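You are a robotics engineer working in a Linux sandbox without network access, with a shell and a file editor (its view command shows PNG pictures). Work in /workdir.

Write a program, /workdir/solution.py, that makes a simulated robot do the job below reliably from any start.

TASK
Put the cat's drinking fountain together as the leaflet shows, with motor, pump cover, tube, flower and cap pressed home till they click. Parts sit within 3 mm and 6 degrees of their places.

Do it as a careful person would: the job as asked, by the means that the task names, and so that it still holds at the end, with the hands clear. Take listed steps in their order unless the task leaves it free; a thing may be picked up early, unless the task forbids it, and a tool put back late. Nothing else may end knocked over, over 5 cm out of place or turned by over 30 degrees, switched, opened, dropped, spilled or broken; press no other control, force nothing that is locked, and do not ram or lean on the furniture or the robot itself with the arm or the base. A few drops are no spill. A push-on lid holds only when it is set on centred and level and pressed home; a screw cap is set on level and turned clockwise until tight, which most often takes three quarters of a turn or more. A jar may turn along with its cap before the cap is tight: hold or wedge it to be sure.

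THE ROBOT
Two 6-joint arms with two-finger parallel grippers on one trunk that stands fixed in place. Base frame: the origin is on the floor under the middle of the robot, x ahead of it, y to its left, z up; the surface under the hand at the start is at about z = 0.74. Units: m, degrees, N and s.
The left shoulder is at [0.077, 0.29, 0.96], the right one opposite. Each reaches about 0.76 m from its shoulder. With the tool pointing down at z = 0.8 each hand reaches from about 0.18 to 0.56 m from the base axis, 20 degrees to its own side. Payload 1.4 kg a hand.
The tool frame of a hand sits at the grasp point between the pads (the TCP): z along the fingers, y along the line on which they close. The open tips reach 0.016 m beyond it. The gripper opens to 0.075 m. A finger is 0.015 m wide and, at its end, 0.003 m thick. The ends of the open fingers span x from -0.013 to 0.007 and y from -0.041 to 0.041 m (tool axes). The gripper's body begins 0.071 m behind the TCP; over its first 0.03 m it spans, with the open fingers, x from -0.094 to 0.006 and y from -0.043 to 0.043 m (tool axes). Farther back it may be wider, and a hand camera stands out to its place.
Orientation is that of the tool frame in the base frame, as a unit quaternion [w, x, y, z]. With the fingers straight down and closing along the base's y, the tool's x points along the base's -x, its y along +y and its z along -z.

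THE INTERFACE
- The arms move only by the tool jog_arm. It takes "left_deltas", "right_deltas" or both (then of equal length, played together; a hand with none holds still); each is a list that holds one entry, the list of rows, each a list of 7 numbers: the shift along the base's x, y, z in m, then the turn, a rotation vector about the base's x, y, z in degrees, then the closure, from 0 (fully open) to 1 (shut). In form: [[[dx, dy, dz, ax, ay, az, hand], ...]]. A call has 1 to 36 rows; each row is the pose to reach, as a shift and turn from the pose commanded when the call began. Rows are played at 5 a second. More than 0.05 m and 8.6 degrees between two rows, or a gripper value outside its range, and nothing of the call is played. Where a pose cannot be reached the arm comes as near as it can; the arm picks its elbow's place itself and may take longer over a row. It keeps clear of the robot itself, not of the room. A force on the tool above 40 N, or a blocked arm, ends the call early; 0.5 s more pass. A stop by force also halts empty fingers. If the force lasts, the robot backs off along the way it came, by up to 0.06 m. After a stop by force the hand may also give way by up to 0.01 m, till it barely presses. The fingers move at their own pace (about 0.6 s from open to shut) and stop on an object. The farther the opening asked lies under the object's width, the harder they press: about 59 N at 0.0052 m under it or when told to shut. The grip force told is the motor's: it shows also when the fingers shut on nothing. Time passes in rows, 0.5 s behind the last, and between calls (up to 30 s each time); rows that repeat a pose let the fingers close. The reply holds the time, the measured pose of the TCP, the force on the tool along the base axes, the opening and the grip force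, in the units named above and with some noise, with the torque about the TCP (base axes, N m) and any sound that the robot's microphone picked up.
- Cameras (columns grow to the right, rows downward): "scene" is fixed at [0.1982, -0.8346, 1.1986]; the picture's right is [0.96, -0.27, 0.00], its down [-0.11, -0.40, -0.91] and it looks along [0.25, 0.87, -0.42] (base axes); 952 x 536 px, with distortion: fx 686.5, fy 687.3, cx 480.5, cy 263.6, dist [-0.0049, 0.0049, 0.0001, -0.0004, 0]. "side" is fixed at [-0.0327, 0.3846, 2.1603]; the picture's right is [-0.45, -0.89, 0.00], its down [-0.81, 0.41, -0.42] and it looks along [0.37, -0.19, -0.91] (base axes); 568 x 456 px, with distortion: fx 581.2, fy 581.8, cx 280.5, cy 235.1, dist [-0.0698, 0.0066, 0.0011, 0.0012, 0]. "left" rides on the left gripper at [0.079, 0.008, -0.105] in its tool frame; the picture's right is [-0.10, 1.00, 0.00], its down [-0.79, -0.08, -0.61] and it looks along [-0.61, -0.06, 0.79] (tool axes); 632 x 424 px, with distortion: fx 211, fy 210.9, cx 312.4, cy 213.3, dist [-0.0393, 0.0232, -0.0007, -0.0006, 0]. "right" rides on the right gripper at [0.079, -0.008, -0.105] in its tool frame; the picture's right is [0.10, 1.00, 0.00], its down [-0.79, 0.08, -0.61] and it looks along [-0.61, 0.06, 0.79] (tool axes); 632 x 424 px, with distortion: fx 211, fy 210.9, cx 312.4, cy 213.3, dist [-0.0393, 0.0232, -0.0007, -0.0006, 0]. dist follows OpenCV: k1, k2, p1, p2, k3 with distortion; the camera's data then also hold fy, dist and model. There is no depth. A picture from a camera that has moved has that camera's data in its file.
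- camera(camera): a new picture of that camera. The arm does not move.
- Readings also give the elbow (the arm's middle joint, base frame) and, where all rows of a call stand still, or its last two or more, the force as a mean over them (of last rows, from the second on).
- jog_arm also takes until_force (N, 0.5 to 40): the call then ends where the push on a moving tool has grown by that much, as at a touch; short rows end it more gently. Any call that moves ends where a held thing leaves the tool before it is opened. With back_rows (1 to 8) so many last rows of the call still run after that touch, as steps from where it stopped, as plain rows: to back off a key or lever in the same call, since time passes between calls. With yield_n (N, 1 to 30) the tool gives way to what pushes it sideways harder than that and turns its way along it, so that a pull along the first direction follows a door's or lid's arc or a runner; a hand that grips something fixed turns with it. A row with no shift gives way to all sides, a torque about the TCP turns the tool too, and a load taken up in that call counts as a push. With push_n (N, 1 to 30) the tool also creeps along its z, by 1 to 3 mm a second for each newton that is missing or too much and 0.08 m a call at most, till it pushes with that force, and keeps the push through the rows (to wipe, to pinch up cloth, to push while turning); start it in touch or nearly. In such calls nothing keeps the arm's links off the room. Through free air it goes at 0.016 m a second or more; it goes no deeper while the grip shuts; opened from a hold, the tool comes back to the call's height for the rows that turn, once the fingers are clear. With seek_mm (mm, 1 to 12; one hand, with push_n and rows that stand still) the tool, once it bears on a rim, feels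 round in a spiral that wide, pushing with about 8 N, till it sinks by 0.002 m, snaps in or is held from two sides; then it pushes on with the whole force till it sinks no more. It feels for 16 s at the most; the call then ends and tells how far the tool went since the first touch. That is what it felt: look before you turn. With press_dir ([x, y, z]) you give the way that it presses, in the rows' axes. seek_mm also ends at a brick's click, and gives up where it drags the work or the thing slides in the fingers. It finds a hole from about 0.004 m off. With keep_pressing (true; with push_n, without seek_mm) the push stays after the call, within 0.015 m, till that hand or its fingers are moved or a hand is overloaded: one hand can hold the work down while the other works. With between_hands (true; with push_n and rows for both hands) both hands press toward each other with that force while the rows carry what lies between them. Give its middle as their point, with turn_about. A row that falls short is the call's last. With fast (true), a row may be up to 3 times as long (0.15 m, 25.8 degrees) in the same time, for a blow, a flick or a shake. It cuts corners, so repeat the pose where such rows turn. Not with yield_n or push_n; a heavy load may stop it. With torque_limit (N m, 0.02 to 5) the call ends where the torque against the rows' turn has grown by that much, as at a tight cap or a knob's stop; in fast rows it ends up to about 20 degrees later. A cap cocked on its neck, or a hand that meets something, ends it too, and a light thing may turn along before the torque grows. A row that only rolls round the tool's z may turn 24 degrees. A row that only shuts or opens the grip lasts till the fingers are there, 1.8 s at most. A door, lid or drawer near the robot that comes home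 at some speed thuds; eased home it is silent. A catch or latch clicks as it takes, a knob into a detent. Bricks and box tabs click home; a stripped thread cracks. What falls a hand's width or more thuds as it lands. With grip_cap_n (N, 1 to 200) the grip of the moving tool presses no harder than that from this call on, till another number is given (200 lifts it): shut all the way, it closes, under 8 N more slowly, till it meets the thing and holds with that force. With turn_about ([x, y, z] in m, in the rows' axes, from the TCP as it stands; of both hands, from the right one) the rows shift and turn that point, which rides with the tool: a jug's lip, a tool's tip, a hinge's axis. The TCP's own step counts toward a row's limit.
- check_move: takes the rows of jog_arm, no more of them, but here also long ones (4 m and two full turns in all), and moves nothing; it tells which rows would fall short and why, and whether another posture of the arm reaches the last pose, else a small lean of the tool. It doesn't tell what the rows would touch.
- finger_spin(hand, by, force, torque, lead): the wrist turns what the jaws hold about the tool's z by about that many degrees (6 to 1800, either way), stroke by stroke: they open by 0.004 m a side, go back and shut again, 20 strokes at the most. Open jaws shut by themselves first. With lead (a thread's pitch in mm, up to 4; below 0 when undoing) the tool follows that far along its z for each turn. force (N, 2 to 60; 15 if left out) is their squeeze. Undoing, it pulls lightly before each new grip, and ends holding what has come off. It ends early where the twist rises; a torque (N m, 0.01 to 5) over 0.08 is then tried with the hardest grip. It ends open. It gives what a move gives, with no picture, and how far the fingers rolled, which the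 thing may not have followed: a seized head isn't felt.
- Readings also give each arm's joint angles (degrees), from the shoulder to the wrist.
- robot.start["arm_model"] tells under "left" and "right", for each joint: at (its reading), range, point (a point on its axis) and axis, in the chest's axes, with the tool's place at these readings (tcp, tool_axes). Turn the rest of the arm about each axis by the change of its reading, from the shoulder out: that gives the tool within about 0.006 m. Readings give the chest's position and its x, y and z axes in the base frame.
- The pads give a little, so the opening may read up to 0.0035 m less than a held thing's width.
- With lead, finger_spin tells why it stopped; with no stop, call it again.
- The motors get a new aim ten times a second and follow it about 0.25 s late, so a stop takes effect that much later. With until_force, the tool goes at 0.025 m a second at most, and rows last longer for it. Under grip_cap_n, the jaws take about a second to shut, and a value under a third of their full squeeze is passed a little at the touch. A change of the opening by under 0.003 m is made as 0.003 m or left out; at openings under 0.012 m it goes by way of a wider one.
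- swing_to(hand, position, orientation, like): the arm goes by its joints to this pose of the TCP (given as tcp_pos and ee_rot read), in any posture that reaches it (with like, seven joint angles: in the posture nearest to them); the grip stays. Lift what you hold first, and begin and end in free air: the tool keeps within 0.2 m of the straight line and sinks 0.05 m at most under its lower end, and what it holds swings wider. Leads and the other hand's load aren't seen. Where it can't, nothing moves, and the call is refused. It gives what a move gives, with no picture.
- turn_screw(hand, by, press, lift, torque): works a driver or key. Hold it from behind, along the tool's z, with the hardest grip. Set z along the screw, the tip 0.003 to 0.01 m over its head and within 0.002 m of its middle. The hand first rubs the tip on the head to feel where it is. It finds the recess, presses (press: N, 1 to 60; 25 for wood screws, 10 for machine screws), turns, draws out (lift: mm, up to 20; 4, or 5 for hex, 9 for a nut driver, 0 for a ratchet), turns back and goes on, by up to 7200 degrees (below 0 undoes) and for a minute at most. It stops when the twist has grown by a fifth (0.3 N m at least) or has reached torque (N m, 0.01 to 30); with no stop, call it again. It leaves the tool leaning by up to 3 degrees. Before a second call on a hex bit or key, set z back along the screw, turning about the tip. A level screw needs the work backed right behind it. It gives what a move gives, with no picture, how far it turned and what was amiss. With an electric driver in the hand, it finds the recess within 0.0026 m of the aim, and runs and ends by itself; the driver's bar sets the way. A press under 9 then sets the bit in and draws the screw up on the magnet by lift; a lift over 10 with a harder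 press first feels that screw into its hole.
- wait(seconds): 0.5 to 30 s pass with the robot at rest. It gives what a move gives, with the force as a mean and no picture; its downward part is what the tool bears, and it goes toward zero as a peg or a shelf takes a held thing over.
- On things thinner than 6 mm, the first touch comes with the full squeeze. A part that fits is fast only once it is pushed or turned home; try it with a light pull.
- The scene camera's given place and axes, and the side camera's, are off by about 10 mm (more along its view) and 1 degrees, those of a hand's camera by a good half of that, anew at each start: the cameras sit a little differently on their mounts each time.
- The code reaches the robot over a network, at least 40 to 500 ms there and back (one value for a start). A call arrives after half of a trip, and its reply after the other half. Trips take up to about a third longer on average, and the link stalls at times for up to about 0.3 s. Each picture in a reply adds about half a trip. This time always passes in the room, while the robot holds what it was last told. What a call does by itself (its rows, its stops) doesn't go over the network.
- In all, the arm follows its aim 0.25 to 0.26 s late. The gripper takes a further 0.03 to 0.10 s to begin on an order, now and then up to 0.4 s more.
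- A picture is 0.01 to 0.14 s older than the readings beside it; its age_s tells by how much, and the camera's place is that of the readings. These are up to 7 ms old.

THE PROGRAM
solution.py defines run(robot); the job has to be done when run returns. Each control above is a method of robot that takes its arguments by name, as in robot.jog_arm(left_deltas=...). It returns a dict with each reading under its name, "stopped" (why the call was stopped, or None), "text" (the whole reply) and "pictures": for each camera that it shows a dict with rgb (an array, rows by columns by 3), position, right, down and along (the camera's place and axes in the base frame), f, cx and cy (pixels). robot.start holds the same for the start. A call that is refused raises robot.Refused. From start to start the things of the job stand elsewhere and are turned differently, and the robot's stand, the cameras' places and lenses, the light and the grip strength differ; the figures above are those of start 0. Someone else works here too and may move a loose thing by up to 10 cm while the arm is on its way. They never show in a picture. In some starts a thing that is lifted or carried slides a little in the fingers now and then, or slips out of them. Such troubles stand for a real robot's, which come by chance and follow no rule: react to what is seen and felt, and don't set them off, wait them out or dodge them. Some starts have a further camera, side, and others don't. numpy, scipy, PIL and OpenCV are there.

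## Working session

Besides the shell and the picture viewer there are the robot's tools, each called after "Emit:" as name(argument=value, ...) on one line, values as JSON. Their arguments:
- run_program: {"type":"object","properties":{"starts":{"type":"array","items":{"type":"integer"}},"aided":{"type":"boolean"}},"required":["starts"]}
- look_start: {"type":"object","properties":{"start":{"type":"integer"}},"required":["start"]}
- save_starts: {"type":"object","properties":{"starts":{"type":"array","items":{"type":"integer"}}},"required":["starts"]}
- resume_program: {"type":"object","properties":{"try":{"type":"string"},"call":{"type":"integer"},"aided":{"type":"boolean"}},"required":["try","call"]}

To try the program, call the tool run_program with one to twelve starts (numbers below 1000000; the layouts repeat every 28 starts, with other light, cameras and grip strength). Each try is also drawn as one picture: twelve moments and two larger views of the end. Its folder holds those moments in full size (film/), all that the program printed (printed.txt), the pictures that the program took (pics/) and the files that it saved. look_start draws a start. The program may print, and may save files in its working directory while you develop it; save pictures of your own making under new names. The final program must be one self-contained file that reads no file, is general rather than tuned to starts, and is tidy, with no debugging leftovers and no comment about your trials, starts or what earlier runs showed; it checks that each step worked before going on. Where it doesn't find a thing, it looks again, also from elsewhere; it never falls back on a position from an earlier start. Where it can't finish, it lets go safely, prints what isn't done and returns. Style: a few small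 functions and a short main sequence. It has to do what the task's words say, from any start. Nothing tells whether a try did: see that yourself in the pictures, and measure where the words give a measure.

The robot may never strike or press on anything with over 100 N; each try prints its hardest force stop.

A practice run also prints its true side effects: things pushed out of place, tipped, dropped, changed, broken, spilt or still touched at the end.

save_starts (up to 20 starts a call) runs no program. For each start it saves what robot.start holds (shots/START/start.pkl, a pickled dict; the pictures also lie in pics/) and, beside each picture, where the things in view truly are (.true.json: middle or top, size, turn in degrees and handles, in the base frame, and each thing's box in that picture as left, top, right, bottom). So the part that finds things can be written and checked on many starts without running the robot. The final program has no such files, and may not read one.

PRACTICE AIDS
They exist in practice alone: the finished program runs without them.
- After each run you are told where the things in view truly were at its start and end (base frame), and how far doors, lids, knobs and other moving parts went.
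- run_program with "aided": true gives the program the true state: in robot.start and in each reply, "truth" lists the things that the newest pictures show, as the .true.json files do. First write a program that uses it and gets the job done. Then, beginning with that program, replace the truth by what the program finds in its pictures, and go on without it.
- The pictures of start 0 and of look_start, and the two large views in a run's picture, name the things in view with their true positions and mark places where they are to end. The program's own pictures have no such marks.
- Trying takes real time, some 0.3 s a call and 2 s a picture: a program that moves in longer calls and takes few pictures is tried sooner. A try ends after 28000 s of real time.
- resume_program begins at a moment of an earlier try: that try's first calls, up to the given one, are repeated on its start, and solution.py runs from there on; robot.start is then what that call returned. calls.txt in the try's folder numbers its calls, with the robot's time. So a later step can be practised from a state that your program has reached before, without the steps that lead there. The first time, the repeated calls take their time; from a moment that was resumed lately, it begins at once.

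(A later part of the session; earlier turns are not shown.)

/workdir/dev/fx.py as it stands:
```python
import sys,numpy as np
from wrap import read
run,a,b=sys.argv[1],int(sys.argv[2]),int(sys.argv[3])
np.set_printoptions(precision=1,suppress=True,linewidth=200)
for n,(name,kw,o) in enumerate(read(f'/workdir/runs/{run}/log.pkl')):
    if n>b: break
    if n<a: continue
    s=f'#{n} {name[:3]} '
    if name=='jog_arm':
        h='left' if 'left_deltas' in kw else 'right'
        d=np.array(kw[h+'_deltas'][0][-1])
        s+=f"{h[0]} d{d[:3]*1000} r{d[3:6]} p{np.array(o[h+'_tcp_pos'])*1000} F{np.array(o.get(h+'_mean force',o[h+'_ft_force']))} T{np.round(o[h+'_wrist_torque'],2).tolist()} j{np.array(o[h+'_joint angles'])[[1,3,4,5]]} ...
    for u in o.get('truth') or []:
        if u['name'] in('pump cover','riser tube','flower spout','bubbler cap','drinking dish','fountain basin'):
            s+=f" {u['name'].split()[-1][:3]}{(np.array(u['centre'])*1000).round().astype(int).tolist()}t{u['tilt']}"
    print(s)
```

Emit:
run_program(starts=[133,136,140,141,142,148,150,151], aided=true)

```text
start 133: the program ran to its end; ended at 1967 s after 1151 calls; force stops 0; side effects: none; picture: runs/039_start133/film.png
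truly, at the start (base frame, m): fountain basin middle [0.661, -0.005, 0.775], turned 100.0 degrees; pump rotor middle [0.503, 0.297, 0.754], turned -49.0 degrees; pump sleeve middle [0.676, 0.146, 0.756], turned -61.0 degrees; level float middle [0.561, -0.437, 0.749], turned -7.0 degrees; mineral cartridge middle [0.55, -0.166, 0.761], turned 103.0 degrees; filter holder middle [0.659, 0.283, 0.753], turned 95.0 degrees; carbon filter middle [0.501, -0.07, 0.748], turned 51.0 degrees; carbon filter middle [0.683, -0.185, 0.748], turned 13.0 degrees; carbon filter middle [0.482, 0.021, 0.748], turned 42.0 degrees; carbon filter middle [0.482, 0.091, 0.748], turned -168.0 degrees; drinking dish middle [0.727, -0.372, 0.757], turned -69.0 degrees; pump motor middle [0.458, 0.37, 0.755], turned -91.0 degrees; pump cover middle [0.533, 0.454, 0.757], turned 130.0 degrees; riser tube middle [0.475, 0.189, 0.752], turned 80.0 degrees; flower spout middle [0.556, -0.298, 0.753], turned 144.0 degrees; bubbler cap middle [0.456, -0.332, 0.748], turned -5.0 degrees
truly, at the end (base frame, m): fountain basin middle [0.518, -0.057, 0.775], turned 97.0 degrees; pump rotor middle [0.518, -0.057, 0.775], turned -84.0 degrees; pump sleeve middle [0.519, -0.057, 0.771], turned -86.0 degrees; level float middle [0.524, -0.106, 0.757], turned 106.0 degrees; mineral cartridge middle [0.513, -0.008, 0.769], turned 17.0 degrees; filter holder middle [0.519, -0.057, 0.813], turned 97.0 degrees; carbon filter middle [0.485, -0.098, 0.811], turned 118.0 degrees; carbon filter middle [0.553, -0.015, 0.811], turned -26.0 degrees; carbon filter middle [0.476, -0.024, 0.811], turned 33.0 degrees; carbon filter middle [0.561, -0.089, 0.811], turned -148.0 degrees; drinking dish middle [0.519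, -0.057, 0.83], turned -83.0 degrees; pump motor middle [0.518, -0.057, 0.763], turned -144.0 degrees; pump cover middle [0.518, -0.057, 0.789], turned 76.0 degrees; riser tube middle [0.518, -0.057, 0.832], turned 52.0 degrees; flower spout middle [0.518, -0.057, 0.871], turned 165.0 degrees; bubbler cap middle [0.518, -0.057, 0.884], turned 15.0 degrees
Trying again: something has been moved
Trying again: the right arm was stopped
The fountain is put together.
calls 1151 real 1944 cpu 113

start 136: the program ran to its end; ended at 1922 s after 1108 calls; force stops 0; side effects: none; picture: runs/039_start136/film.png
truly, at the start (base frame, m): fountain basin middle [0.567, -0.062, 0.775], turned -96.0 degrees; pump rotor middle [0.411, 0.393, 0.754], turned 155.0 degrees; pump sleeve middle [0.55, 0.082, 0.756], turned 115.0 degrees; level float middle [0.43, -0.263, 0.749], turned -113.0 degrees; mineral cartridge middle [0.456, -0.191, 0.761], turned 17.0 degrees; filter holder middle [0.716, 0.299, 0.753], turned -71.0 degrees; carbon filter middle [0.492, -0.353, 0.748], turned -106.0 degrees; carbon filter middle [0.636, -0.24, 0.748], turned -59.0 degrees; carbon filter middle [0.474, -0.433, 0.748], turned -154.0 degrees; carbon filter middle [0.648, 0.079, 0.748], turned 7.0 degrees; drinking dish middle [0.665, -0.449, 0.757], turned -30.0 degrees; pump motor middle [0.555, 0.213, 0.755], turned -52.0 degrees; pump cover middle [0.474, 0.372, 0.757], turned 27.0 degrees; riser tube middle [0.453, 0.088, 0.752], turned 118.0 degrees; flower spout middle [0.413, -0.056, 0.753], turned -150.0 degrees; bubbler cap middle [0.44, -0.501, 0.748], turned 46.0 degrees
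truly, at the end (base frame, m): fountain basin middle [0.47, -0.045, 0.775], turned -99.0 degrees; pump rotor middle [0.47, -0.044, 0.775], turned 95.0 degrees; pump sleeve middle [0.47, -0.045, 0.771], turned 121.0 degrees; level float middle [0.477, 0.004, 0.757], turned -47.0 degrees; mineral cartridge middle [0.462, -0.093, 0.769], turned 83.0 degrees; filter holder middle [0.47, -0.046, 0.813], turned -100.0 degrees; carbon filter middle [0.44, -0.001, 0.811], turned -158.0 degrees; carbon filter middle [0.427, -0.076, 0.811], turned -22.0 degrees; carbon filter middle [0.501, -0.09, 0.811], turned -13.0 degrees; carbon filter middle [0.513, -0.014, 0.811], turned -33.0 degrees; drinking dish middle [0.47, -0.046, 0.83], turned -10.0 degrees; pump motor middle [0.47, -0.045, 0.763], turned -91.0 degrees; pump cover middle [0.47, -0.045, 0.789], turned -26.0 degrees; riser tube middle [0.47, -0.045, 0.832], turned 98.0 degrees; flower spout middle [0.47, -0.045, 0.871], turned -152.0 degrees; bubbler cap middle [0.47, -0.045, 0.884], turned 127.0 degrees
Trying again: the filter does not go into its seat
The fountain is put together.
calls 1108 real 1895 cpu 113

start 140: the program ran to its end; ended at 1797 s after 962 calls; force stops 0; side effects: none; picture: runs/039_start140/film.png
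truly, at the start (base frame, m): fountain basin middle [0.52, 0.05, 0.775], turned -90.0 degrees; pump rotor middle [0.636, 0.119, 0.754], turned 79.0 degrees; pump sleeve middle [0.489, 0.197, 0.756], turned -97.0 degrees; level float middle [0.482, -0.12, 0.749], turned -40.0 degrees; mineral cartridge middle [0.341, -0.027, 0.761], turned 1.0 degrees; filter holder middle [0.574, 0.446, 0.753], turned -144.0 degrees; carbon filter middle [0.435, -0.208, 0.748], turned 116.0 degrees; carbon filter middle [0.553, -0.124, 0.748], turned -37.0 degrees; carbon filter middle [0.626, -0.1, 0.748], turned -101.0 degrees; carbon filter middle [0.564, 0.198, 0.748], turned -6.0 degrees; drinking dish middle [0.588, -0.277, 0.757], turned -87.0 degrees; pump motor middle [0.37, 0.048, 0.755], turned -117.0 degrees; pump cover middle [0.408, 0.2, 0.757], turned 132.0 degrees; riser tube middle [0.406, 0.377, 0.752], turned 44.0 degrees; flower spout middle [0.447, -0.331, 0.753], turned -103.0 degrees; bubbler cap middle [0.37, -0.353, 0.748], turned -128.0 degrees
truly, at the end (base frame, m): fountain basin middle [0.472, 0.053, 0.775], turned -88.0 degrees; pump rotor middle [0.472, 0.053, 0.775], turned 77.0 degrees; pump sleeve middle [0.472, 0.053, 0.771], turned -80.0 degrees; level float middle [0.471, 0.103, 0.757], turned -82.0 degrees; mineral cartridge middle [0.475, 0.003, 0.769], turned 47.0 degrees; filter holder middle [0.472, 0.052, 0.813], turned -178.0 degrees; carbon filter middle [0.511, 0.015, 0.811], turned 149.0 degrees; carbon filter middle [0.436, 0.013, 0.811], turned -5.0 degrees; carbon filter middle [0.508, 0.092, 0.811], turned 142.0 degrees; carbon filter middle [0.433, 0.088, 0.811], turned -33.0 degrees; drinking dish middle [0.472, 0.053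, 0.831], turned -88.0 degrees; pump motor middle [0.472, 0.053, 0.763], turned -101.0 degrees; pump cover middle [0.472, 0.053, 0.789], turned 104.0 degrees; riser tube middle [0.472, 0.053, 0.832], turned -36.0 degrees; flower spout middle [0.472, 0.053, 0.871], turned -50.0 degrees; bubbler cap middle [0.472, 0.053, 0.884], turned -64.0 degrees
The fountain is put together.
calls 962 real 1689 cpu 106

start 141: the program ran to its end; ended at 1514 s after 987 calls; force stops 0; side effects: none; picture: runs/039_start141/film.png
truly, at the start (base frame, m): fountain basin middle [0.591, -0.098, 0.775], turned -86.0 degrees; pump rotor middle [0.466, 0.194, 0.754], turned 13.0 degrees; pump sleeve middle [0.546, 0.046, 0.756], turned -98.0 degrees; level float middle [0.458, -0.404, 0.749], turned 106.0 degrees; mineral cartridge middle [0.451, -0.139, 0.761], turned 44.0 degrees; filter holder middle [0.595, 0.19, 0.753], turned -90.0 degrees; carbon filter middle [0.528, -0.262, 0.748], turned -79.0 degrees; carbon filter middle [0.462, -0.299, 0.748], turned 75.0 degrees; carbon filter middle [0.662, -0.256, 0.748], turned -154.0 degrees; carbon filter middle [0.636, 0.054, 0.748], turned 6.0 degrees; drinking dish middle [0.605, -0.39, 0.757], turned -93.0 degrees; pump motor middle [0.447, 0.076, 0.755], turned -152.0 degrees; pump cover middle [0.453, -0.048, 0.757], turned -61.0 degrees; riser tube middle [0.463, 0.301, 0.752], turned -4.0 degrees; flower spout middle [0.463, -0.492, 0.753], turned 137.0 degrees; bubbler cap middle [0.461, -0.224, 0.748], turned -98.0 degrees
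truly, at the end (base frame, m): fountain basin middle [0.461, -0.057, 0.775], turned -92.0 degrees; pump rotor middle [0.461, -0.057, 0.775], turned -2.0 degrees; pump sleeve middle [0.46, -0.057, 0.771], turned -115.0 degrees; level float middle [0.463, -0.008, 0.757], turned -167.0 degrees; mineral cartridge middle [0.46, -0.107, 0.769], turned 99.0 degrees; filter holder middle [0.461, -0.058, 0.813], turned -92.0 degrees; carbon filter middle [0.423, -0.095, 0.811], turned -81.0 degrees; carbon filter middle [0.424, -0.019, 0.811], turned 28.0 degrees; carbon filter middle [0.497, -0.097, 0.811], turned -21.0 degrees; carbon filter middle [0.501, -0.022, 0.811], turned -11.0 degrees; drinking dish middle [0.461, -0.058, 0.83], turned -2.0 degrees; pump motor middle [0.461, -0.057, 0.763], turned -170.0 degrees; pump cover middle [0.461, -0.057, 0.789], turned -3.0 degrees; riser tube middle [0.461, -0.057, 0.832], turned -69.0 degrees; flower spout middle [0.461, -0.057, 0.871], turned -175.0 degrees; bubbler cap middle [0.461, -0.057, 0.884], turned -55.0 degrees
Trying again: the basin is not where it was
The fountain is put together.
calls 987 real 1437 cpu 104

start 142: the program ran to its end; ended at 1693 s after 1077 calls; force stops 0; side effects: none; picture: runs/039_start142/film.png
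truly, at the start (base frame, m): fountain basin middle [0.558, -0.034, 0.775], turned -94.0 degrees; pump rotor middle [0.375, 0.11, 0.754], turned -36.0 degrees; pump sleeve middle [0.506, 0.117, 0.756], turned -50.0 degrees; level float middle [0.389, 0.052, 0.749], turned 39.0 degrees; mineral cartridge middle [0.391, -0.053, 0.761], turned -22.0 degrees; filter holder middle [0.638, 0.303, 0.753], turned 89.0 degrees; carbon filter middle [0.457, -0.16, 0.748], turned 100.0 degrees; carbon filter middle [0.583, -0.17, 0.748], turned -171.0 degrees; carbon filter middle [0.499, -0.277, 0.748], turned -88.0 degrees; carbon filter middle [0.612, 0.106, 0.748], turned -46.0 degrees; drinking dish middle [0.591, -0.422, 0.757], turned 0.0 degrees; pump motor middle [0.387, -0.12, 0.755], turned -157.0 degrees; pump cover middle [0.415, 0.21, 0.757], turned 131.0 degrees; riser tube middle [0.454, 0.294, 0.752], turned -157.0 degrees; flower spout middle [0.422, -0.349, 0.753], turned 59.0 degrees; bubbler cap middle [0.366, -0.21, 0.748], turned 119.0 degrees
truly, at the end (base frame, m): fountain basin middle [0.444, -0.019, 0.775], turned -96.0 degrees; pump rotor middle [0.444, -0.019, 0.775], turned 8.0 degrees; pump sleeve middle [0.444, -0.02, 0.771], turned -9.0 degrees; level float middle [0.449, 0.03, 0.757], turned 62.0 degrees; mineral cartridge middle [0.44, -0.068, 0.769], turned 28.0 degrees; filter holder middle [0.445, -0.02, 0.813], turned 84.0 degrees; carbon filter middle [0.478, -0.062, 0.811], turned 124.0 degrees; carbon filter middle [0.403, -0.053, 0.81], turned -147.0 degrees; carbon filter middle [0.411, 0.022, 0.811], turned -139.0 degrees; carbon filter middle [0.487, 0.014, 0.811], turned -82.0 degrees; drinking dish middle [0.445, -0.019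, 0.831], turned 84.0 degrees; pump motor middle [0.444, -0.019, 0.763], turned -112.0 degrees; pump cover middle [0.444, -0.019, 0.789], turned 110.0 degrees; riser tube middle [0.444, -0.019, 0.832], turned 53.0 degrees; flower spout middle [0.444, -0.019, 0.871], turned 106.0 degrees; bubbler cap middle [0.444, -0.019, 0.884], turned 126.0 degrees
Trying again: the motor is not where it was
The fountain is put together.
calls 1077 real 1644 cpu 126

start 148: the program ran to its end; ended at 1530 s after 834 calls; force stops 0; side effects: none; picture: runs/039_start148/film.png
truly, at the start (base frame, m): fountain basin middle [0.497, 0.046, 0.775], turned -5.0 degrees; pump rotor middle [0.533, 0.225, 0.754], turned -85.0 degrees; pump sleeve middle [0.6, 0.194, 0.756], turned 14.0 degrees; level float middle [0.503, -0.448, 0.749], turned -81.0 degrees; mineral cartridge middle [0.558, -0.125, 0.761], turned -35.0 degrees; filter holder middle [0.646, 0.345, 0.753], turned -10.0 degrees; carbon filter middle [0.488, -0.129, 0.748], turned 94.0 degrees; carbon filter middle [0.386, -0.432, 0.748], turned -79.0 degrees; carbon filter middle [0.633, -0.013, 0.748], turned -85.0 degrees; carbon filter middle [0.432, 0.199, 0.748], turned 33.0 degrees; drinking dish middle [0.654, -0.334, 0.757], turned -160.0 degrees; pump motor middle [0.389, 0.41, 0.755], turned 126.0 degrees; pump cover middle [0.358, -0.049, 0.757], turned 171.0 degrees; riser tube middle [0.436, 0.312, 0.752], turned 12.0 degrees; flower spout middle [0.432, -0.224, 0.753], turned 34.0 degrees; bubbler cap middle [0.589, -0.199, 0.748], turned 24.0 degrees
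truly, at the end (base frame, m): fountain basin middle [0.442, 0.069, 0.775], turned -2.0 degrees; pump rotor middle [0.442, 0.07, 0.775], turned -107.0 degrees; pump sleeve middle [0.443, 0.069, 0.771], turned -25.0 degrees; level float middle [0.393, 0.071, 0.757], turned -68.0 degrees; mineral cartridge middle [0.493, 0.067, 0.769], turned 36.0 degrees; filter holder middle [0.442, 0.068, 0.813], turned -91.0 degrees; carbon filter middle [0.404, 0.031, 0.811], turned 109.0 degrees; carbon filter middle [0.479, 0.03, 0.811], turned -19.0 degrees; carbon filter middle [0.48, 0.105, 0.811], turned 169.0 degrees; carbon filter middle [0.405, 0.106, 0.811], turned -87.0 degrees; drinking dish middle [0.442, 0.069, 0.831], turned -92.0 degrees; pump motor middle [0.442, 0.069, 0.763], turned 80.0 degrees; pump cover middle [0.442, 0.069, 0.789], turned -146.0 degrees; riser tube middle [0.442, 0.069, 0.832], turned 83.0 degrees; flower spout middle [0.442, 0.069, 0.871], turned 66.0 degrees; bubbler cap middle [0.442, 0.069, 0.884], turned 67.0 degrees
The fountain is put together.
calls 834 real 1438 cpu 99

start 150: the program ran to its end; ended at 2214 s after 1195 calls; force stops 1, the hardest at 62 N; side effects: none; picture: runs/039_start150/film.png
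truly, at the start (base frame, m): fountain basin middle [0.625, -0.003, 0.775], turned -97.0 degrees; pump rotor middle [0.485, 0.304, 0.754], turned 71.0 degrees; pump sleeve middle [0.681, 0.155, 0.756], turned 82.0 degrees; level float middle [0.473, 0.181, 0.749], turned 41.0 degrees; mineral cartridge middle [0.475, -0.359, 0.761], turned -180.0 degrees; filter holder middle [0.761, 0.337, 0.753], turned 84.0 degrees; carbon filter middle [0.565, -0.194, 0.748], turned -116.0 degrees; carbon filter middle [0.691, -0.182, 0.748], turned -97.0 degrees; carbon filter middle [0.475, -0.437, 0.748], turned -62.0 degrees; carbon filter middle [0.486, -0.018, 0.748], turned 179.0 degrees; drinking dish middle [0.696, -0.311, 0.757], turned 90.0 degrees; pump motor middle [0.535, 0.142, 0.755], turned 153.0 degrees; pump cover middle [0.583, 0.232, 0.757], turned 118.0 degrees; riser tube middle [0.559, 0.393, 0.752], turned 24.0 degrees; flower spout middle [0.543, -0.338, 0.753], turned -46.0 degrees; bubbler cap middle [0.451, -0.227, 0.748], turned -89.0 degrees
truly, at the end (base frame, m): fountain basin middle [0.519, 0.043, 0.775], turned -98.0 degrees; pump sleeve middle [0.519, 0.043, 0.771], turned 51.0 degrees; level float middle [0.527, 0.092, 0.757], turned -40.0 degrees; mineral cartridge middle [0.513, -0.006, 0.769], turned -84.0 degrees; filter holder middle [0.52, 0.042, 0.813], turned -9.0 degrees; carbon filter middle [0.476, 0.01, 0.811], turned -96.0 degrees; carbon filter middle [0.506, 0.094, 0.816], turned -115.0 degrees; carbon filter middle [0.564, 0.073, 0.811], turned -61.0 degrees; carbon filter middle [0.553, -0.003, 0.813], turned -142.0 degrees; drinking dish middle [0.52, 0.042, 0.83], turned 81.0 degrees; pump motor middle [0.519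, 0.043, 0.763], turned 116.0 degrees; pump cover middle [0.519, 0.043, 0.789], turned 80.0 degrees; riser tube middle [0.519, 0.043, 0.832], turned -159.0 degrees; flower spout middle [0.519, 0.043, 0.871], turned -1.0 degrees; bubbler cap middle [0.519, 0.043, 0.884], turned -68.0 degrees
Trying again: the left arm was stopped
Trying again: the left arm was stopped
The fountain is put together.
calls 1195 real 2016 cpu 128

start 151: the program ran to its end; ended at 1714 s after 952 calls; force stops 0; side effects: none; picture: runs/039_start151/film.png
truly, at the start (base frame, m): fountain basin middle [0.572, -0.105, 0.775], turned -91.0 degrees; pump rotor middle [0.45, 0.274, 0.754], turned 96.0 degrees; pump sleeve middle [0.524, 0.022, 0.756], turned -179.0 degrees; level float middle [0.564, -0.327, 0.749], turned -173.0 degrees; mineral cartridge middle [0.457, 0.026, 0.761], turned 164.0 degrees; filter holder middle [0.657, 0.275, 0.753], turned -14.0 degrees; carbon filter middle [0.675, -0.276, 0.748], turned 104.0 degrees; carbon filter middle [0.497, -0.263, 0.748], turned -113.0 degrees; carbon filter middle [0.427, -0.248, 0.748], turned 168.0 degrees; carbon filter middle [0.426, -0.149, 0.748], turned 109.0 degrees; drinking dish middle [0.739, -0.44, 0.757], turned 9.0 degrees; pump motor middle [0.492, 0.144, 0.755], turned 44.0 degrees; pump cover middle [0.63, 0.073, 0.757], turned 43.0 degrees; riser tube middle [0.556, 0.118, 0.752], turned 80.0 degrees; flower spout middle [0.497, -0.575, 0.753], turned -97.0 degrees; bubbler cap middle [0.507, -0.458, 0.748], turned -98.0 degrees
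truly, at the end (base frame, m): fountain basin middle [0.469, -0.11, 0.775], turned -94.0 degrees; pump rotor middle [0.47, -0.111, 0.775], turned 56.0 degrees; pump sleeve middle [0.47, -0.111, 0.771], turned 163.0 degrees; level float middle [0.472, -0.061, 0.757], turned -101.0 degrees; mineral cartridge middle [0.467, -0.159, 0.769], turned -143.0 degrees; filter holder middle [0.47, -0.112, 0.813], turned -94.0 degrees; carbon filter middle [0.506, -0.151, 0.811], turned 144.0 degrees; carbon filter middle [0.511, -0.076, 0.811], turned -87.0 degrees; carbon filter middle [0.43, -0.148, 0.811], turned -166.0 degrees; carbon filter middle [0.434, -0.071, 0.811], turned 62.0 degrees; drinking dish middle [0.47, -0.111, 0.83], turned -3.0 degrees; pump motor middle [0.469, -0.11, 0.763], turned 10.0 degrees; pump cover middle [0.469, -0.11, 0.789], turned 9.0 degrees; riser tube middle [0.469, -0.11, 0.832], turned -152.0 degrees; flower spout middle [0.469, -0.11, 0.871], turned -41.0 degrees; bubbler cap middle [0.469, -0.11, 0.884], turned -54.0 degrees
Trying again: something has been moved
The fountain is put together.
calls 952 real 1621 cpu 112
```

```bash
cd /workdir/dev; grep -n "TROUBLE\|LOSE\|ASTRAY\|examined\|LET_GO\|SLIDE\|FETCH\|DRAG\|follow.*True\|seated\|heard\|stopped" ../runs/039_start150/trace.txt | cut -c1-230
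```

```text
100:#81 SLIDE_BASIN  [-120.   40.    0.]
163:#136    jog l press [503.6  45.2 775.5] lag [ -6.8   1.  -11.5] F 17.3 w 38.9 relerr [1.2 0.2 1.9] foot 6.0/8 tilt 0.2/0 heard: snap
172:#142  seated motor off [ 0.1  0.  -0.3] ([0.748, 0.778], 0, 120.0) -95.0 check 114/0.60 0.9 [-0.2 -1.1 -0.5 -0.  -0.1 -0. ] due 0
215:#175  seated rotor off [-1.  -0.  -0.2] ([0.76, 0.789], 0, 54.0) -95.0 check 70/0.63 0.8 [-0.5 -0.6 -0.1 -0.5 -0.8  0.1] due 0
277:#229    jog l press [504.   47.5 792.1] lag [ -8.7   1.5 -12.9] F 19.7 w 38.9 relerr [ 0.9 -1.3  3.6] foot 28.6/32 tilt 0.2/0 heard: snap
286:#235  seated pump cover off [-0.1  0.1 -0.2] ([0.772, 0.806], 0, 84.0) -95.0 check 118/0.75 0.6 [ 0.7 -0.  -0.1 -0.7 -0.6  0. ] due 0
375:#307  seated sleeve off [ 0.  -1.  -0.1] ([0.755, 0.787], 0, 54.0) -95.0 check 144/0.58 1.0 [ 0.1 -1.1  0.7 -1.8 -0.4 -0. ] due 0
490:#400  seated tube off [-0.1  0.3  1.8] ([0.796, 0.872], 0, -155.0) -95.0 check 166/0.83 0.8 [-0.5  0.8  2.4 -0.3 -0.1  0. ] due 1
510:#417    jog l press [502.7  45.4 812.3] lag [ -5.2   0.7 -12.3] F 16.5 w 23.0  heard: snap
518:#423  seated tube off [-0.3  0.2 -0.2] ([0.794, 0.87], 0, -155.0) -95.0 check 166/0.88 0.2 [-0.5  0.2  1.1 -0.3 -0.5 -0. ] due 0
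585:#480  seated cartridge off [ 1.2 -0.2  0.1] ([0.748, 0.79], 0, -80.0) -95.0 check 0/0.00 0.0 [0. 0. 0. 0. 0. 0.] due 0
640:#527  seated float off [ 1.   0.1 -0.3] ([0.748, 0.766], 0, -39.0) -95.0 check 0/0.00 0.0 [0. 0. 0. 0. 0. 0.] due 0
644:#527 FETCH  filter holder[757.1 339.3 753.4]
649:#527 DRAG  left filter holder[757.1 339.3 753.4] [-1.  -0.1  0. ]
685:#559   follow filter holder [710.2 337.5 753.4] -> [685.8 337.2 753. ] True true off [ 1.2 -3.2  0. ]
746:#609  seated filter holder off [ 1.  -0.9  0.5] ([0.799, 0.826], 0, -5.0) -95.0 check 1160/0.76 0.1 [ 0.   0.   0.   0.   0.1 -0. ] due 0
791:#644  seated filter off [ 1.9 -1.2  0.3] ([0.802, 0.819], 0, -90.0) -95.0 check 111/0.91 0.5 [ 1.1  0.4 -0.8  0.8 -0.4 -0. ] due 0
840:#684  seated filter off [ 1.2 -0.9  0.5] ([0.802, 0.819], 0, -141.0) -95.0 check 107/0.56 0.4 [-0.3 -0.1  0.3 -1.8  3.1 -0. ] due 0
927:#755  seated filter off [ 0.9 -1.7  0.2] ([0.802, 0.819], 0, -86.0) -95.0 check 108/0.81 0.1 [ 0.   0.   0.1 -0.  -0.1  0. ] due 0
1006:#821    jog l unload [552.7  77.3 829. ] lag [0. 0. 0.] F 1.8 w 40.7 relerr [-8.6  0.8  0.1] foot 67.6/67 tilt 1.5/2 stopped in row 3 (left hand): the force on the tool passed its limit at 62 N (the readings are from after th
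1007:#821 TROUBLE Trouble the left arm was stopped
1008:#821 LET_GO  left
1023:#834 LOSE filter [456.  536.  748.4] true off [ 6.  -3.   0.6]
1036:#843 LOSE filter [456.3 535.2 748.4] true off [ 5.7 -2.2 -0.4]
1043:#850  examined filter 0 true 0 [ 3.8 -4.4 -0.4]
1063:#865    jog l travel [515.9 201.9 827.5] lag [0. 0. 0.] F -0.8 w 12.6 relerr [ 13.9  51.6 -64.5] foot 64.3/0 tilt 3.7/0 stopped in row 19 (left hand): the held thing left the tool; the commanded pose is now the measured one
1064:#865 TROUBLE Trouble the left arm was stopped
1065:#865 LET_GO  left
1067:#866 LOSE filter [520.2 199.1 812.2] true off [ 22.8  47.9 -64.2]
1080:#875 LOSE filter [534.  249.5 748.4] true off [ 9.  -2.5 -0.4]
1088:#882  examined filter 0 true 0 [ 6.7 -2.4 -0.4]
1125:#910  seated filter off [ 1.4 -1.6  0.6] ([0.802, 0.819], 0, -61.0) -98.0 check 111/0.59 0.8 [-0.6 -0.2 -1.2  1.8  2.8 -0. ] due 0
1199:#974  seated dish off [ 0.6 -0.7 -0.4] ([0.813, 0.848], 0, 81.0) -98.0 check 526/0.84 0.2 [ 0.2 -0.1 -0.1  0.  -0.1  0. ] due 0
1283:#1047  seated flower off [-0.5  0.7  0.8] ([0.859, 0.886], 0, -1.0) -98.0 check 69/0.87 0.7 [-0.4  0.6  0.2  0.1  0.6 -0. ] due 1
1306:#1068    jog l press [510.3  48.7 890.2] lag [-16.4  10.4 -17.8] F 18.2 w 17.0  heard: snap
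1315:#1075  seated flower off [-0.4  0.9 -0.2] ([0.857, 0.884], 0, -1.0) -98.0 check 69/0.80 0.5 [-0.7  0.  -0.2 -1.1  0.6 -0.1] due 0
1419:#1167  seated cap off [-0.4  0.8  1. ] ([0.877, 0.893], 0, -69.0) -98.0 check 55/0.89 1.3 [ 0.2  1.7  0.4  1.8  0.5 -0. ] due 1
1441:#1187    jog l press [510.3  48.4 907.3] lag [-15.6   8.6 -16. ] F 13.6 w 3.9  heard: snap
1450:#1194  seated cap off [-0.3  0.9  0. ] ([0.876, 0.892], 0, -68.0) -98.0 check 40/0.93 0.2 [ 0.1 -0.1 -0.4  1.   0.8 -0. ] due 0
```

```bash
cd /workdir/dev; export PYTHONPATH=.:$PYTHONPATH; ./q 039_start150 756 825 170; grep "^#821" ../runs/039_start150/trace.txt | head -1 | cut -c100-500; timeout 200 python fx.py 039_start150 814 823 | cut -c1-190
```

```text
#756 l travel [304.5 413.4 973.4] L[-1.6 1.1 -1.7] F -0.1 w 52.2 
#757 r travel [473.1 -436.1 815.] L[-0.2 -1.4 -3.1] F 0.4 w 58.2 
#758 r set_fingers [473.1 -436. 815.] L[0. -0.1 0.] F 0.5 w 58.2 
#759 @r [2.3 -1.4 5.2 0.2 -0.5 0.1] 
#760 r steer [474. -438.2 788.4] L[-1.2 0.2 0.6] F 0.6 w 58.2 
#761 @r [-0.3 1.1 1. 0.2 -0.2 0.2] 
#762 r steer [471.8 -438.3 765.] L[-0.7 0.1 -0.3] F 1.2 w 58.2 
#763 @r [-0.4 0.1 0.5 0.1 -0.1 0.] 
#764 r set_fingers [470.8 -439.1 765.1] L[-0.1 1. 0.1] F 1.5 w 40.7 
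#765 r pick [471.1 -438.4 782.5] L[-0.3 0.3 2.7] F -1.5 w 40.7 e[0. 1.7 -0.4] f17.3/16 t0.2/0
#766 @r [-0.1 -0.5 -0.6 0. -0.1 -0.] h0.94 e[0.1 2.2 -0.2] f17.0/17 t0.2/0 
#766 PUT_DOWN right [456. -108. 740.]
#767 r travel [452.7 -110.9 820.9] L[0.5 1.8 1.6] F 0.2 w 40.7 e[0.6 0.9 -0.2] f56.1/55 t0.3/0
#768 @r [0.3 -0. -1. 0. -0.3 0.] h0.93 e[0.7 -1.3 0.6] f55.2/55 t0.3/0 basi 659/71
#769 r steer [456. -109.4 789.7] L[-2.4 -0.1 -0.1] F 0.5 w 40.7 e[1.8 -1.8 0.8] f25.1/25 t0.3/0
#770 r steer [453.1 -109.8 788.2] L[-1.9 0.2 1.4] F -0.5 w 40.7 e[1.8 -2.3 0.4] f23.5/23 t0.6/1
#771 @r [0.2 -1.2 -0.1 -0.1 -0.1 -0.1] h0.93 e[1.4 0.9 0.5] f23.4/23 t0.7/1 basi 464/73
#772 r steer [454. -109.1 773.9] L[-2.3 -0.2 -1.8] F 0.9 w 40.7 e[1.6 -0.2 0.7] f9.2/9 t0.1/0
#773 @r [0.3 -0.7 0.7 0. -0.2 -0.] h0.94 e[1.2 1.1 -0.] f9.9/9 t0.2/0 basi 417/75
#773 SINK right 0.0 3
#774 r sink [453.6 -110.5 768.9] L[-1.7 0.5 -1.] F 0.4 w 40.7 e[0.8 1.8 -0.3] f4.2/3 t0.3/0
#775 r sink [453. -110.8 765.6] L[-1.1 0.8 -0.2] F 0.1 w 40.7 e[1.4 2.1 -0.] f0.9/0 t0.2/0
#776 r sink [453.7 -111.3 764.9] L[-1.8 1.3 -2.] F 3.6 w 40.7 e[0.7 2.6 0.7] f0.2/0 t0.3/0
#777 r sink [452.6 -110.2 764.4] L[-0.7 0.2 -4.] F 7.9 w 40.7 e[1.8 1.5 1.2] f-0.3/0 t0.3/0
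#778 r unload [454.2 -109.7 765.9] L[-2.3 -0.3 -1.1] F 0.2 w 40.7 e[1.2 1.1 -0.3] f1.2/1 t0.2/0
#778 RELEASE right 58
#779 r set_fingers [454.3 -109.8 765.8] L[-2.4 -0.2 -1.] F 0.4 w 57.5 e[1.1 1.1 -1.2] f1.1/0 t0.4/0
#780 r release [453. -110.2 786.6] L[-1.1 0.1 -0.1] F -0.9 w 57.5 
#781 @r [-0.4 0.7 -1.3 -0. -0. -0.] basi 415/77
#781 SEARCH 
#781 NEXT_MOVE filter[456.6 -107.4 748.4] None
#781 plan left lean 25 r 565 joints [48. 69. 47. 42. 103. 32.] to [-38. 38. 62.] True
#781 PICK left filter[456.6 -107.4 748.4] [-2.3 4. 24.]
#782 r travel [304.5 -413.8 970.7] L[-0.9 -0.2 -0.9] F 0.3 w 57.5 
#784 l travel [453.1 -105.1 830.6] L[-1. -1.1 -1.2] F -0.3 w 52.2 
#785 l set_fingers [453. -104.8 830.] L[0.1 -0.3 0.6] F 0.3 w 58.2 
#786 @l [-0.7 -1.3 -1.4 0.5 -0.1 -0.] basi 1010/63
#787 l steer [451.1 -107.7 788.6] L[1.4 0.9 1.2] F 0.1 w 58.2 
#788 l steer [451.8 -106.5 786.3] L[1.9 0.9 4.] F -0.6 w 58.2 
#789 @l [-0. 0.3 -0.6 0.4 -0.3 -0.1] basi 647/64
#790 l steer [453.8 -107.5 765.1] L[0.3 1.6 3.] F 0.8 w 58.2 
#791 l steer [452.5 -107.1 763.9] L[0. 1.9 3.3] F -0.3 w 58.2 
#792 @l [-0. -0.3 0.5 0.3 -0.2 -0.] basi 392/66
#793 l set_fingers [451.7 -106.2 763.3] L[0.8 0.7 4.3] F -0.0 w 40.7 
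#794 l pick [451.9 -106.3 781.8] L[0.6 0.7 5.8] F -1.3 w 40.7 e[1.2 0.9 2.3] f17.6/19 t0.1/0
#795 @l [-0.4 0.3 -0.2 0.3 -0.2 -0.] h0.81 e[1.4 0.6 -0.3] f20.1/19 t1.1/0 basi 615/67
#795 INSERT left [-38. 38. 62.]
#795 ENTER left [-38. 38. 62.]
#796 l travel [545.2 82.4 916.9] L[1.5 0.3 0.6] F -0.7 w 40.7 e[-79.2 -71.4 -92.7] f155.5/62 t0.5/0
#797 @l [0.4 0.7 1.5 0. -0.1 0.] h0.76 e[0.9 -2.2 -0.3] f157.1/156 t0.9/1 basi 1268/74
#798 l steer [546.3 80.2 840.2] L[-0.5 0.3 3.3] F -0.4 w 40.7 e[1.2 -1.3 -0.1] f78.9/78 t0.5/1
#799 l steer [546.5 80.6 841.9] L[-1.1 0.3 5.] F -0.3 w 40.7 e[1. -1.7 -0.8] f80.6/79 t0.4/1
#800 @l [0.4 0.1 -0.4 -0.1 0.1 0.1] h0.80 e[1.1 -2.2 -0.3] f80.1/79 t0.0/1 basi 1022/71
#801 l steer [546. 80.5 834.2] L[-0.8 -0.2 2.8] F 0.6 w 40.7 e[1. -2. 0.9] f72.9/73 t0.0/1
#802 l steer [546.6 79.4 832.8] L[-1. 0.3 2.1] F 0.2 w 40.7 e[1.5 -1.9 0.3] f71.5/71 t0.4/1
#803 l steer [545.5 80. 830.7] L[-0.2 0.3 3.6] F 0.1 w 40.7 e[1.6 -1.6 0.5] f69.3/69 t0.6/1
#804 l steer [548.1 79.8 834.] L[-1.9 0.5 1.7] F -0.2 w 40.7 e[1. -2.4 0.1] f72.7/73 t0.2/1
#805 l steer [545. 80.3 829.9] L[-0.5 0.2 3.9] F -0.4 w 40.7 e[1.1 -1.9 0.3] f68.5/68 t0.7/1
#806 @l [0.1 0. 0.3 -0.1 0.1 0.] h0.64 e[0.8 -2. 0.1] f68.7/68 t0.7/1 basi 977/72
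#807 l steer [547.3 80.3 832.1] L[-1.7 -0.2 4.] F -0.8 w 40.7 e[0.6 -2.9 0.1] f70.7/70 t0.4/1
#808 l steer [545.4 79.2 832.4] L[-0.9 0.5 3.9] F -0.8 w 40.7 e[0.4 -1.8 -0.1] f70.9/70 t0.5/0
#809 l steer [546.2 80. 832.9] L[-1. 0.5 3.3] F -0.5 w 40.7 e[0.6 -2.6 0.4] f71.4/71 t0.5/0
#810 @l [-0.4 -0. -0.1 0. 0.1 -0.1] h0.67 e[1.2 -1.9 0.5] f71.2/71 t0.6/0 basi 993/71 cap 30/67
#811 l steer [546.1 81.1 832.3] L[-0.8 0.1 3.3] F -0.5 w 40.7 e[1. -3. 0.] f70.7/70 t0.6/1
#812 @l [-0.3 -0.5 0.2 0. 0. -0.] h0.71 e[1.6 -1.8 -0.1] f70.9/70 t0.6/1 basi 998/70 cap 15/69
#813 l steer [546.5 81.3 832.2] L[-0.7 0.3 3.3] F -0.5 w 40.7 e[1. -2.5 0.] f70.7/70 t0.3/1
#814 @l [-0. -0. -0.3 -0.1 0.1 0.] h0.68 e[1. -2.4 0.4] f70.4/70 t0.4/1 basi 997/71
#814 SINK left 62 6
#815 l sink [547.1 81. 830.5] L[-1.4 0.6 0.5] F 0.4 w 40.7 e[1.2 -2.1 0.8] f69.0/69 t0.2/1
#816 l sink [547.2 80.9 827.3] L[-1.5 0.7 0.1] F 2.2 w 40.7 e[1.1 -2. 1.] f65.8/66 t0.2/1
#817 l sink [546.6 81.2 824.3] L[-0.9 0.4 0.7] F 3.9 w 40.7 e[1.8 -1.3 1.] f62.8/63 t0.3/1
#818 l sink [546.1 80.8 823.4] L[-6. 4.4 -2.7] F 5.0 w 40.7 e[2.3 -0.9 1.9] f61.9/63 t0.5/1
#819 l sink [546. 81.2 823.] L[-7.1 4.7 -5.2] F 8.5 w 40.7 e[2.3 -1.3 2.3] f61.5/63 t0.2/1
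#820 l unload [546.3 80.9 823.8] L[-3.9 2.7 -0.9] F 4.8 w 40.7 e[2.1 -1. 1.5] f62.3/63 t0.3/1
#821 l unload [552.7 77.3 829.] L[0. 0. 0.] F 1.8 w 40.7 e[-8.6 0.8 0.1] f67.6/67 t1.5/2 stopped in row 3 (left hand): the force on the tool passed its limit at 62 N (the
#821 TROUBLE Trouble the left arm was stopped
#821 LET_GO left
#822 l let_go [552.4 77.3 828.9] L[0.3 0. 0.1] F -0.2 w 40.7 e[-9.3 0.8 0.2] f67.5/67 t1.4/2
#823 l travel [449. 532.4 814.4] L[3.2 0.9 2.7] F -0.6 w 40.7 e[-8.4 -4.4 0.4] f52.4/51 t0.8/3
#824 @l [-0. 0. 0. 0. 0. -0.] h0.68 e[-8.4 -4.4 0.4] f52.4/51 t0.8/3 
#825 l steer [452.3 534.1 784.7] L[-0.3 -0.9 -2.8] F 0.7 w 40.7 e[-8.8 -4.3 0.9] f22.8/23 t0.2/2
#825 SINK left -5 4
7.6/67 tilt 1.5/2 stopped in row 3 (left hand): the force on the tool passed its limit at 62 N (the readings are from after the stop); the commanded pose is now the mea
#814 cam  bas[509, 43, 775]t0 dis[696, -311, 757]t0 cov[509, 43, 789]t0 tub[509, 43, 832]t0 spo[543, -338, 753]t0 cap[451, -227, 748]t0
#815 jog l d[ 0.  -0.  -4.2] r[ 0. -0. -0.] p[548.9  77.3 832.4] F[-0.2 -0.3  0.4] T[-0.01, 0.01, 0.02] j[52.  64.2 39.3 77.8] bas[509, 43, 775]t0 dis[696, -311, 757]t0 cov[509, 43, 789]t0 t
#816 jog l d[ 0.  -0.  -3.6] r[ 0.  0. -0.] p[549.   77.2 829.2] F[-2.9  1.2  2.2] T[0.0, -0.06, 0.0] j[52.4 64.3 38.9 77.8] bas[509, 43, 775]t0 dis[696, -311, 757]t0 cov[509, 43, 789]t0 tub
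#817 jog l d[ 0.  -0.  -2.5] r[0. 0. 0.] p[548.4  77.5 826.2] F[ 0.9 -0.   3.9] T[-0.02, 0.05, -0.04] j[52.5 64.9 38.4 77.8] bas[509, 43, 775]t0 dis[696, -311, 757]t0 cov[509, 43, 789]t0 tub
#818 jog l d[-5.6  3.6 -4.3] r[1.  1.3 0.2] p[547.9  77.1 825.3] F[-1.1  0.8  5. ] T[-0.01, 0.09, -0.03] j[52.6 64.7 38.6 77.9] bas[509, 43, 775]t0 dis[696, -311, 757]t0 cov[509, 43, 789]t0 
#819 jog l d[-1.2  0.8 -2.9] r[0.2 0.3 0. ] p[547.8  77.5 824.9] F[ 1.7 -0.4  8.5] T[-0.05, 0.15, 0.01] j[52.2 65.7 37.7 77.8] bas[509, 43, 775]t0 dis[696, -311, 757]t0 cov[509, 43, 789]t0 t
#820 jog l d[ 3.5 -2.3  5.1] r[-0.6 -0.9 -0.1] p[548.1  77.2 825.7] F[ 0.3 -0.3  4.8] T[-0.04, 0.06, -0.03] j[52.4 65.1 38.3 77.8] bas[509, 43, 775]t0 dis[696, -311, 757]t0 cov[509, 43, 789]
#821 jog l d[ 3.2 -2.1  3.8] r[-0.5 -0.8 -0.1] p[554.4  73.6 831. ] F[ 2.2 -0.7  1.8] T[-0.02, 0.04, -0.03] j[52.1 64.8 37.  77.5] bas[519, 43, 775]t0 dis[696, -311, 757]t0 cov[519, 43, 789]
#822 jog l d[0. 0. 0.] r[0. 0. 0.] p[554.1  73.6 830.9] F[-0.9  0.4 -0.2] T[0.01, -0.04, 0.02] j[52.2 64.7 37.1 77.5] bas[519, 43, 775]t0 dis[696, -311, 757]t0 cov[519, 43, 789]t0 tub[519, 4
#823 jog l d[-97.9 457.6 -12.4] r[-0.4  0.2 80.2] p[453.3 530.3 815.9] F[ 0.7  0.5 -0.6] T[0.0, -0.02, -0.04] j[ 33.8 101.1  17.4  89.6] bas[519, 43, 775]t0 dis[696, -311, 757]t0 cov[519, 43
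```

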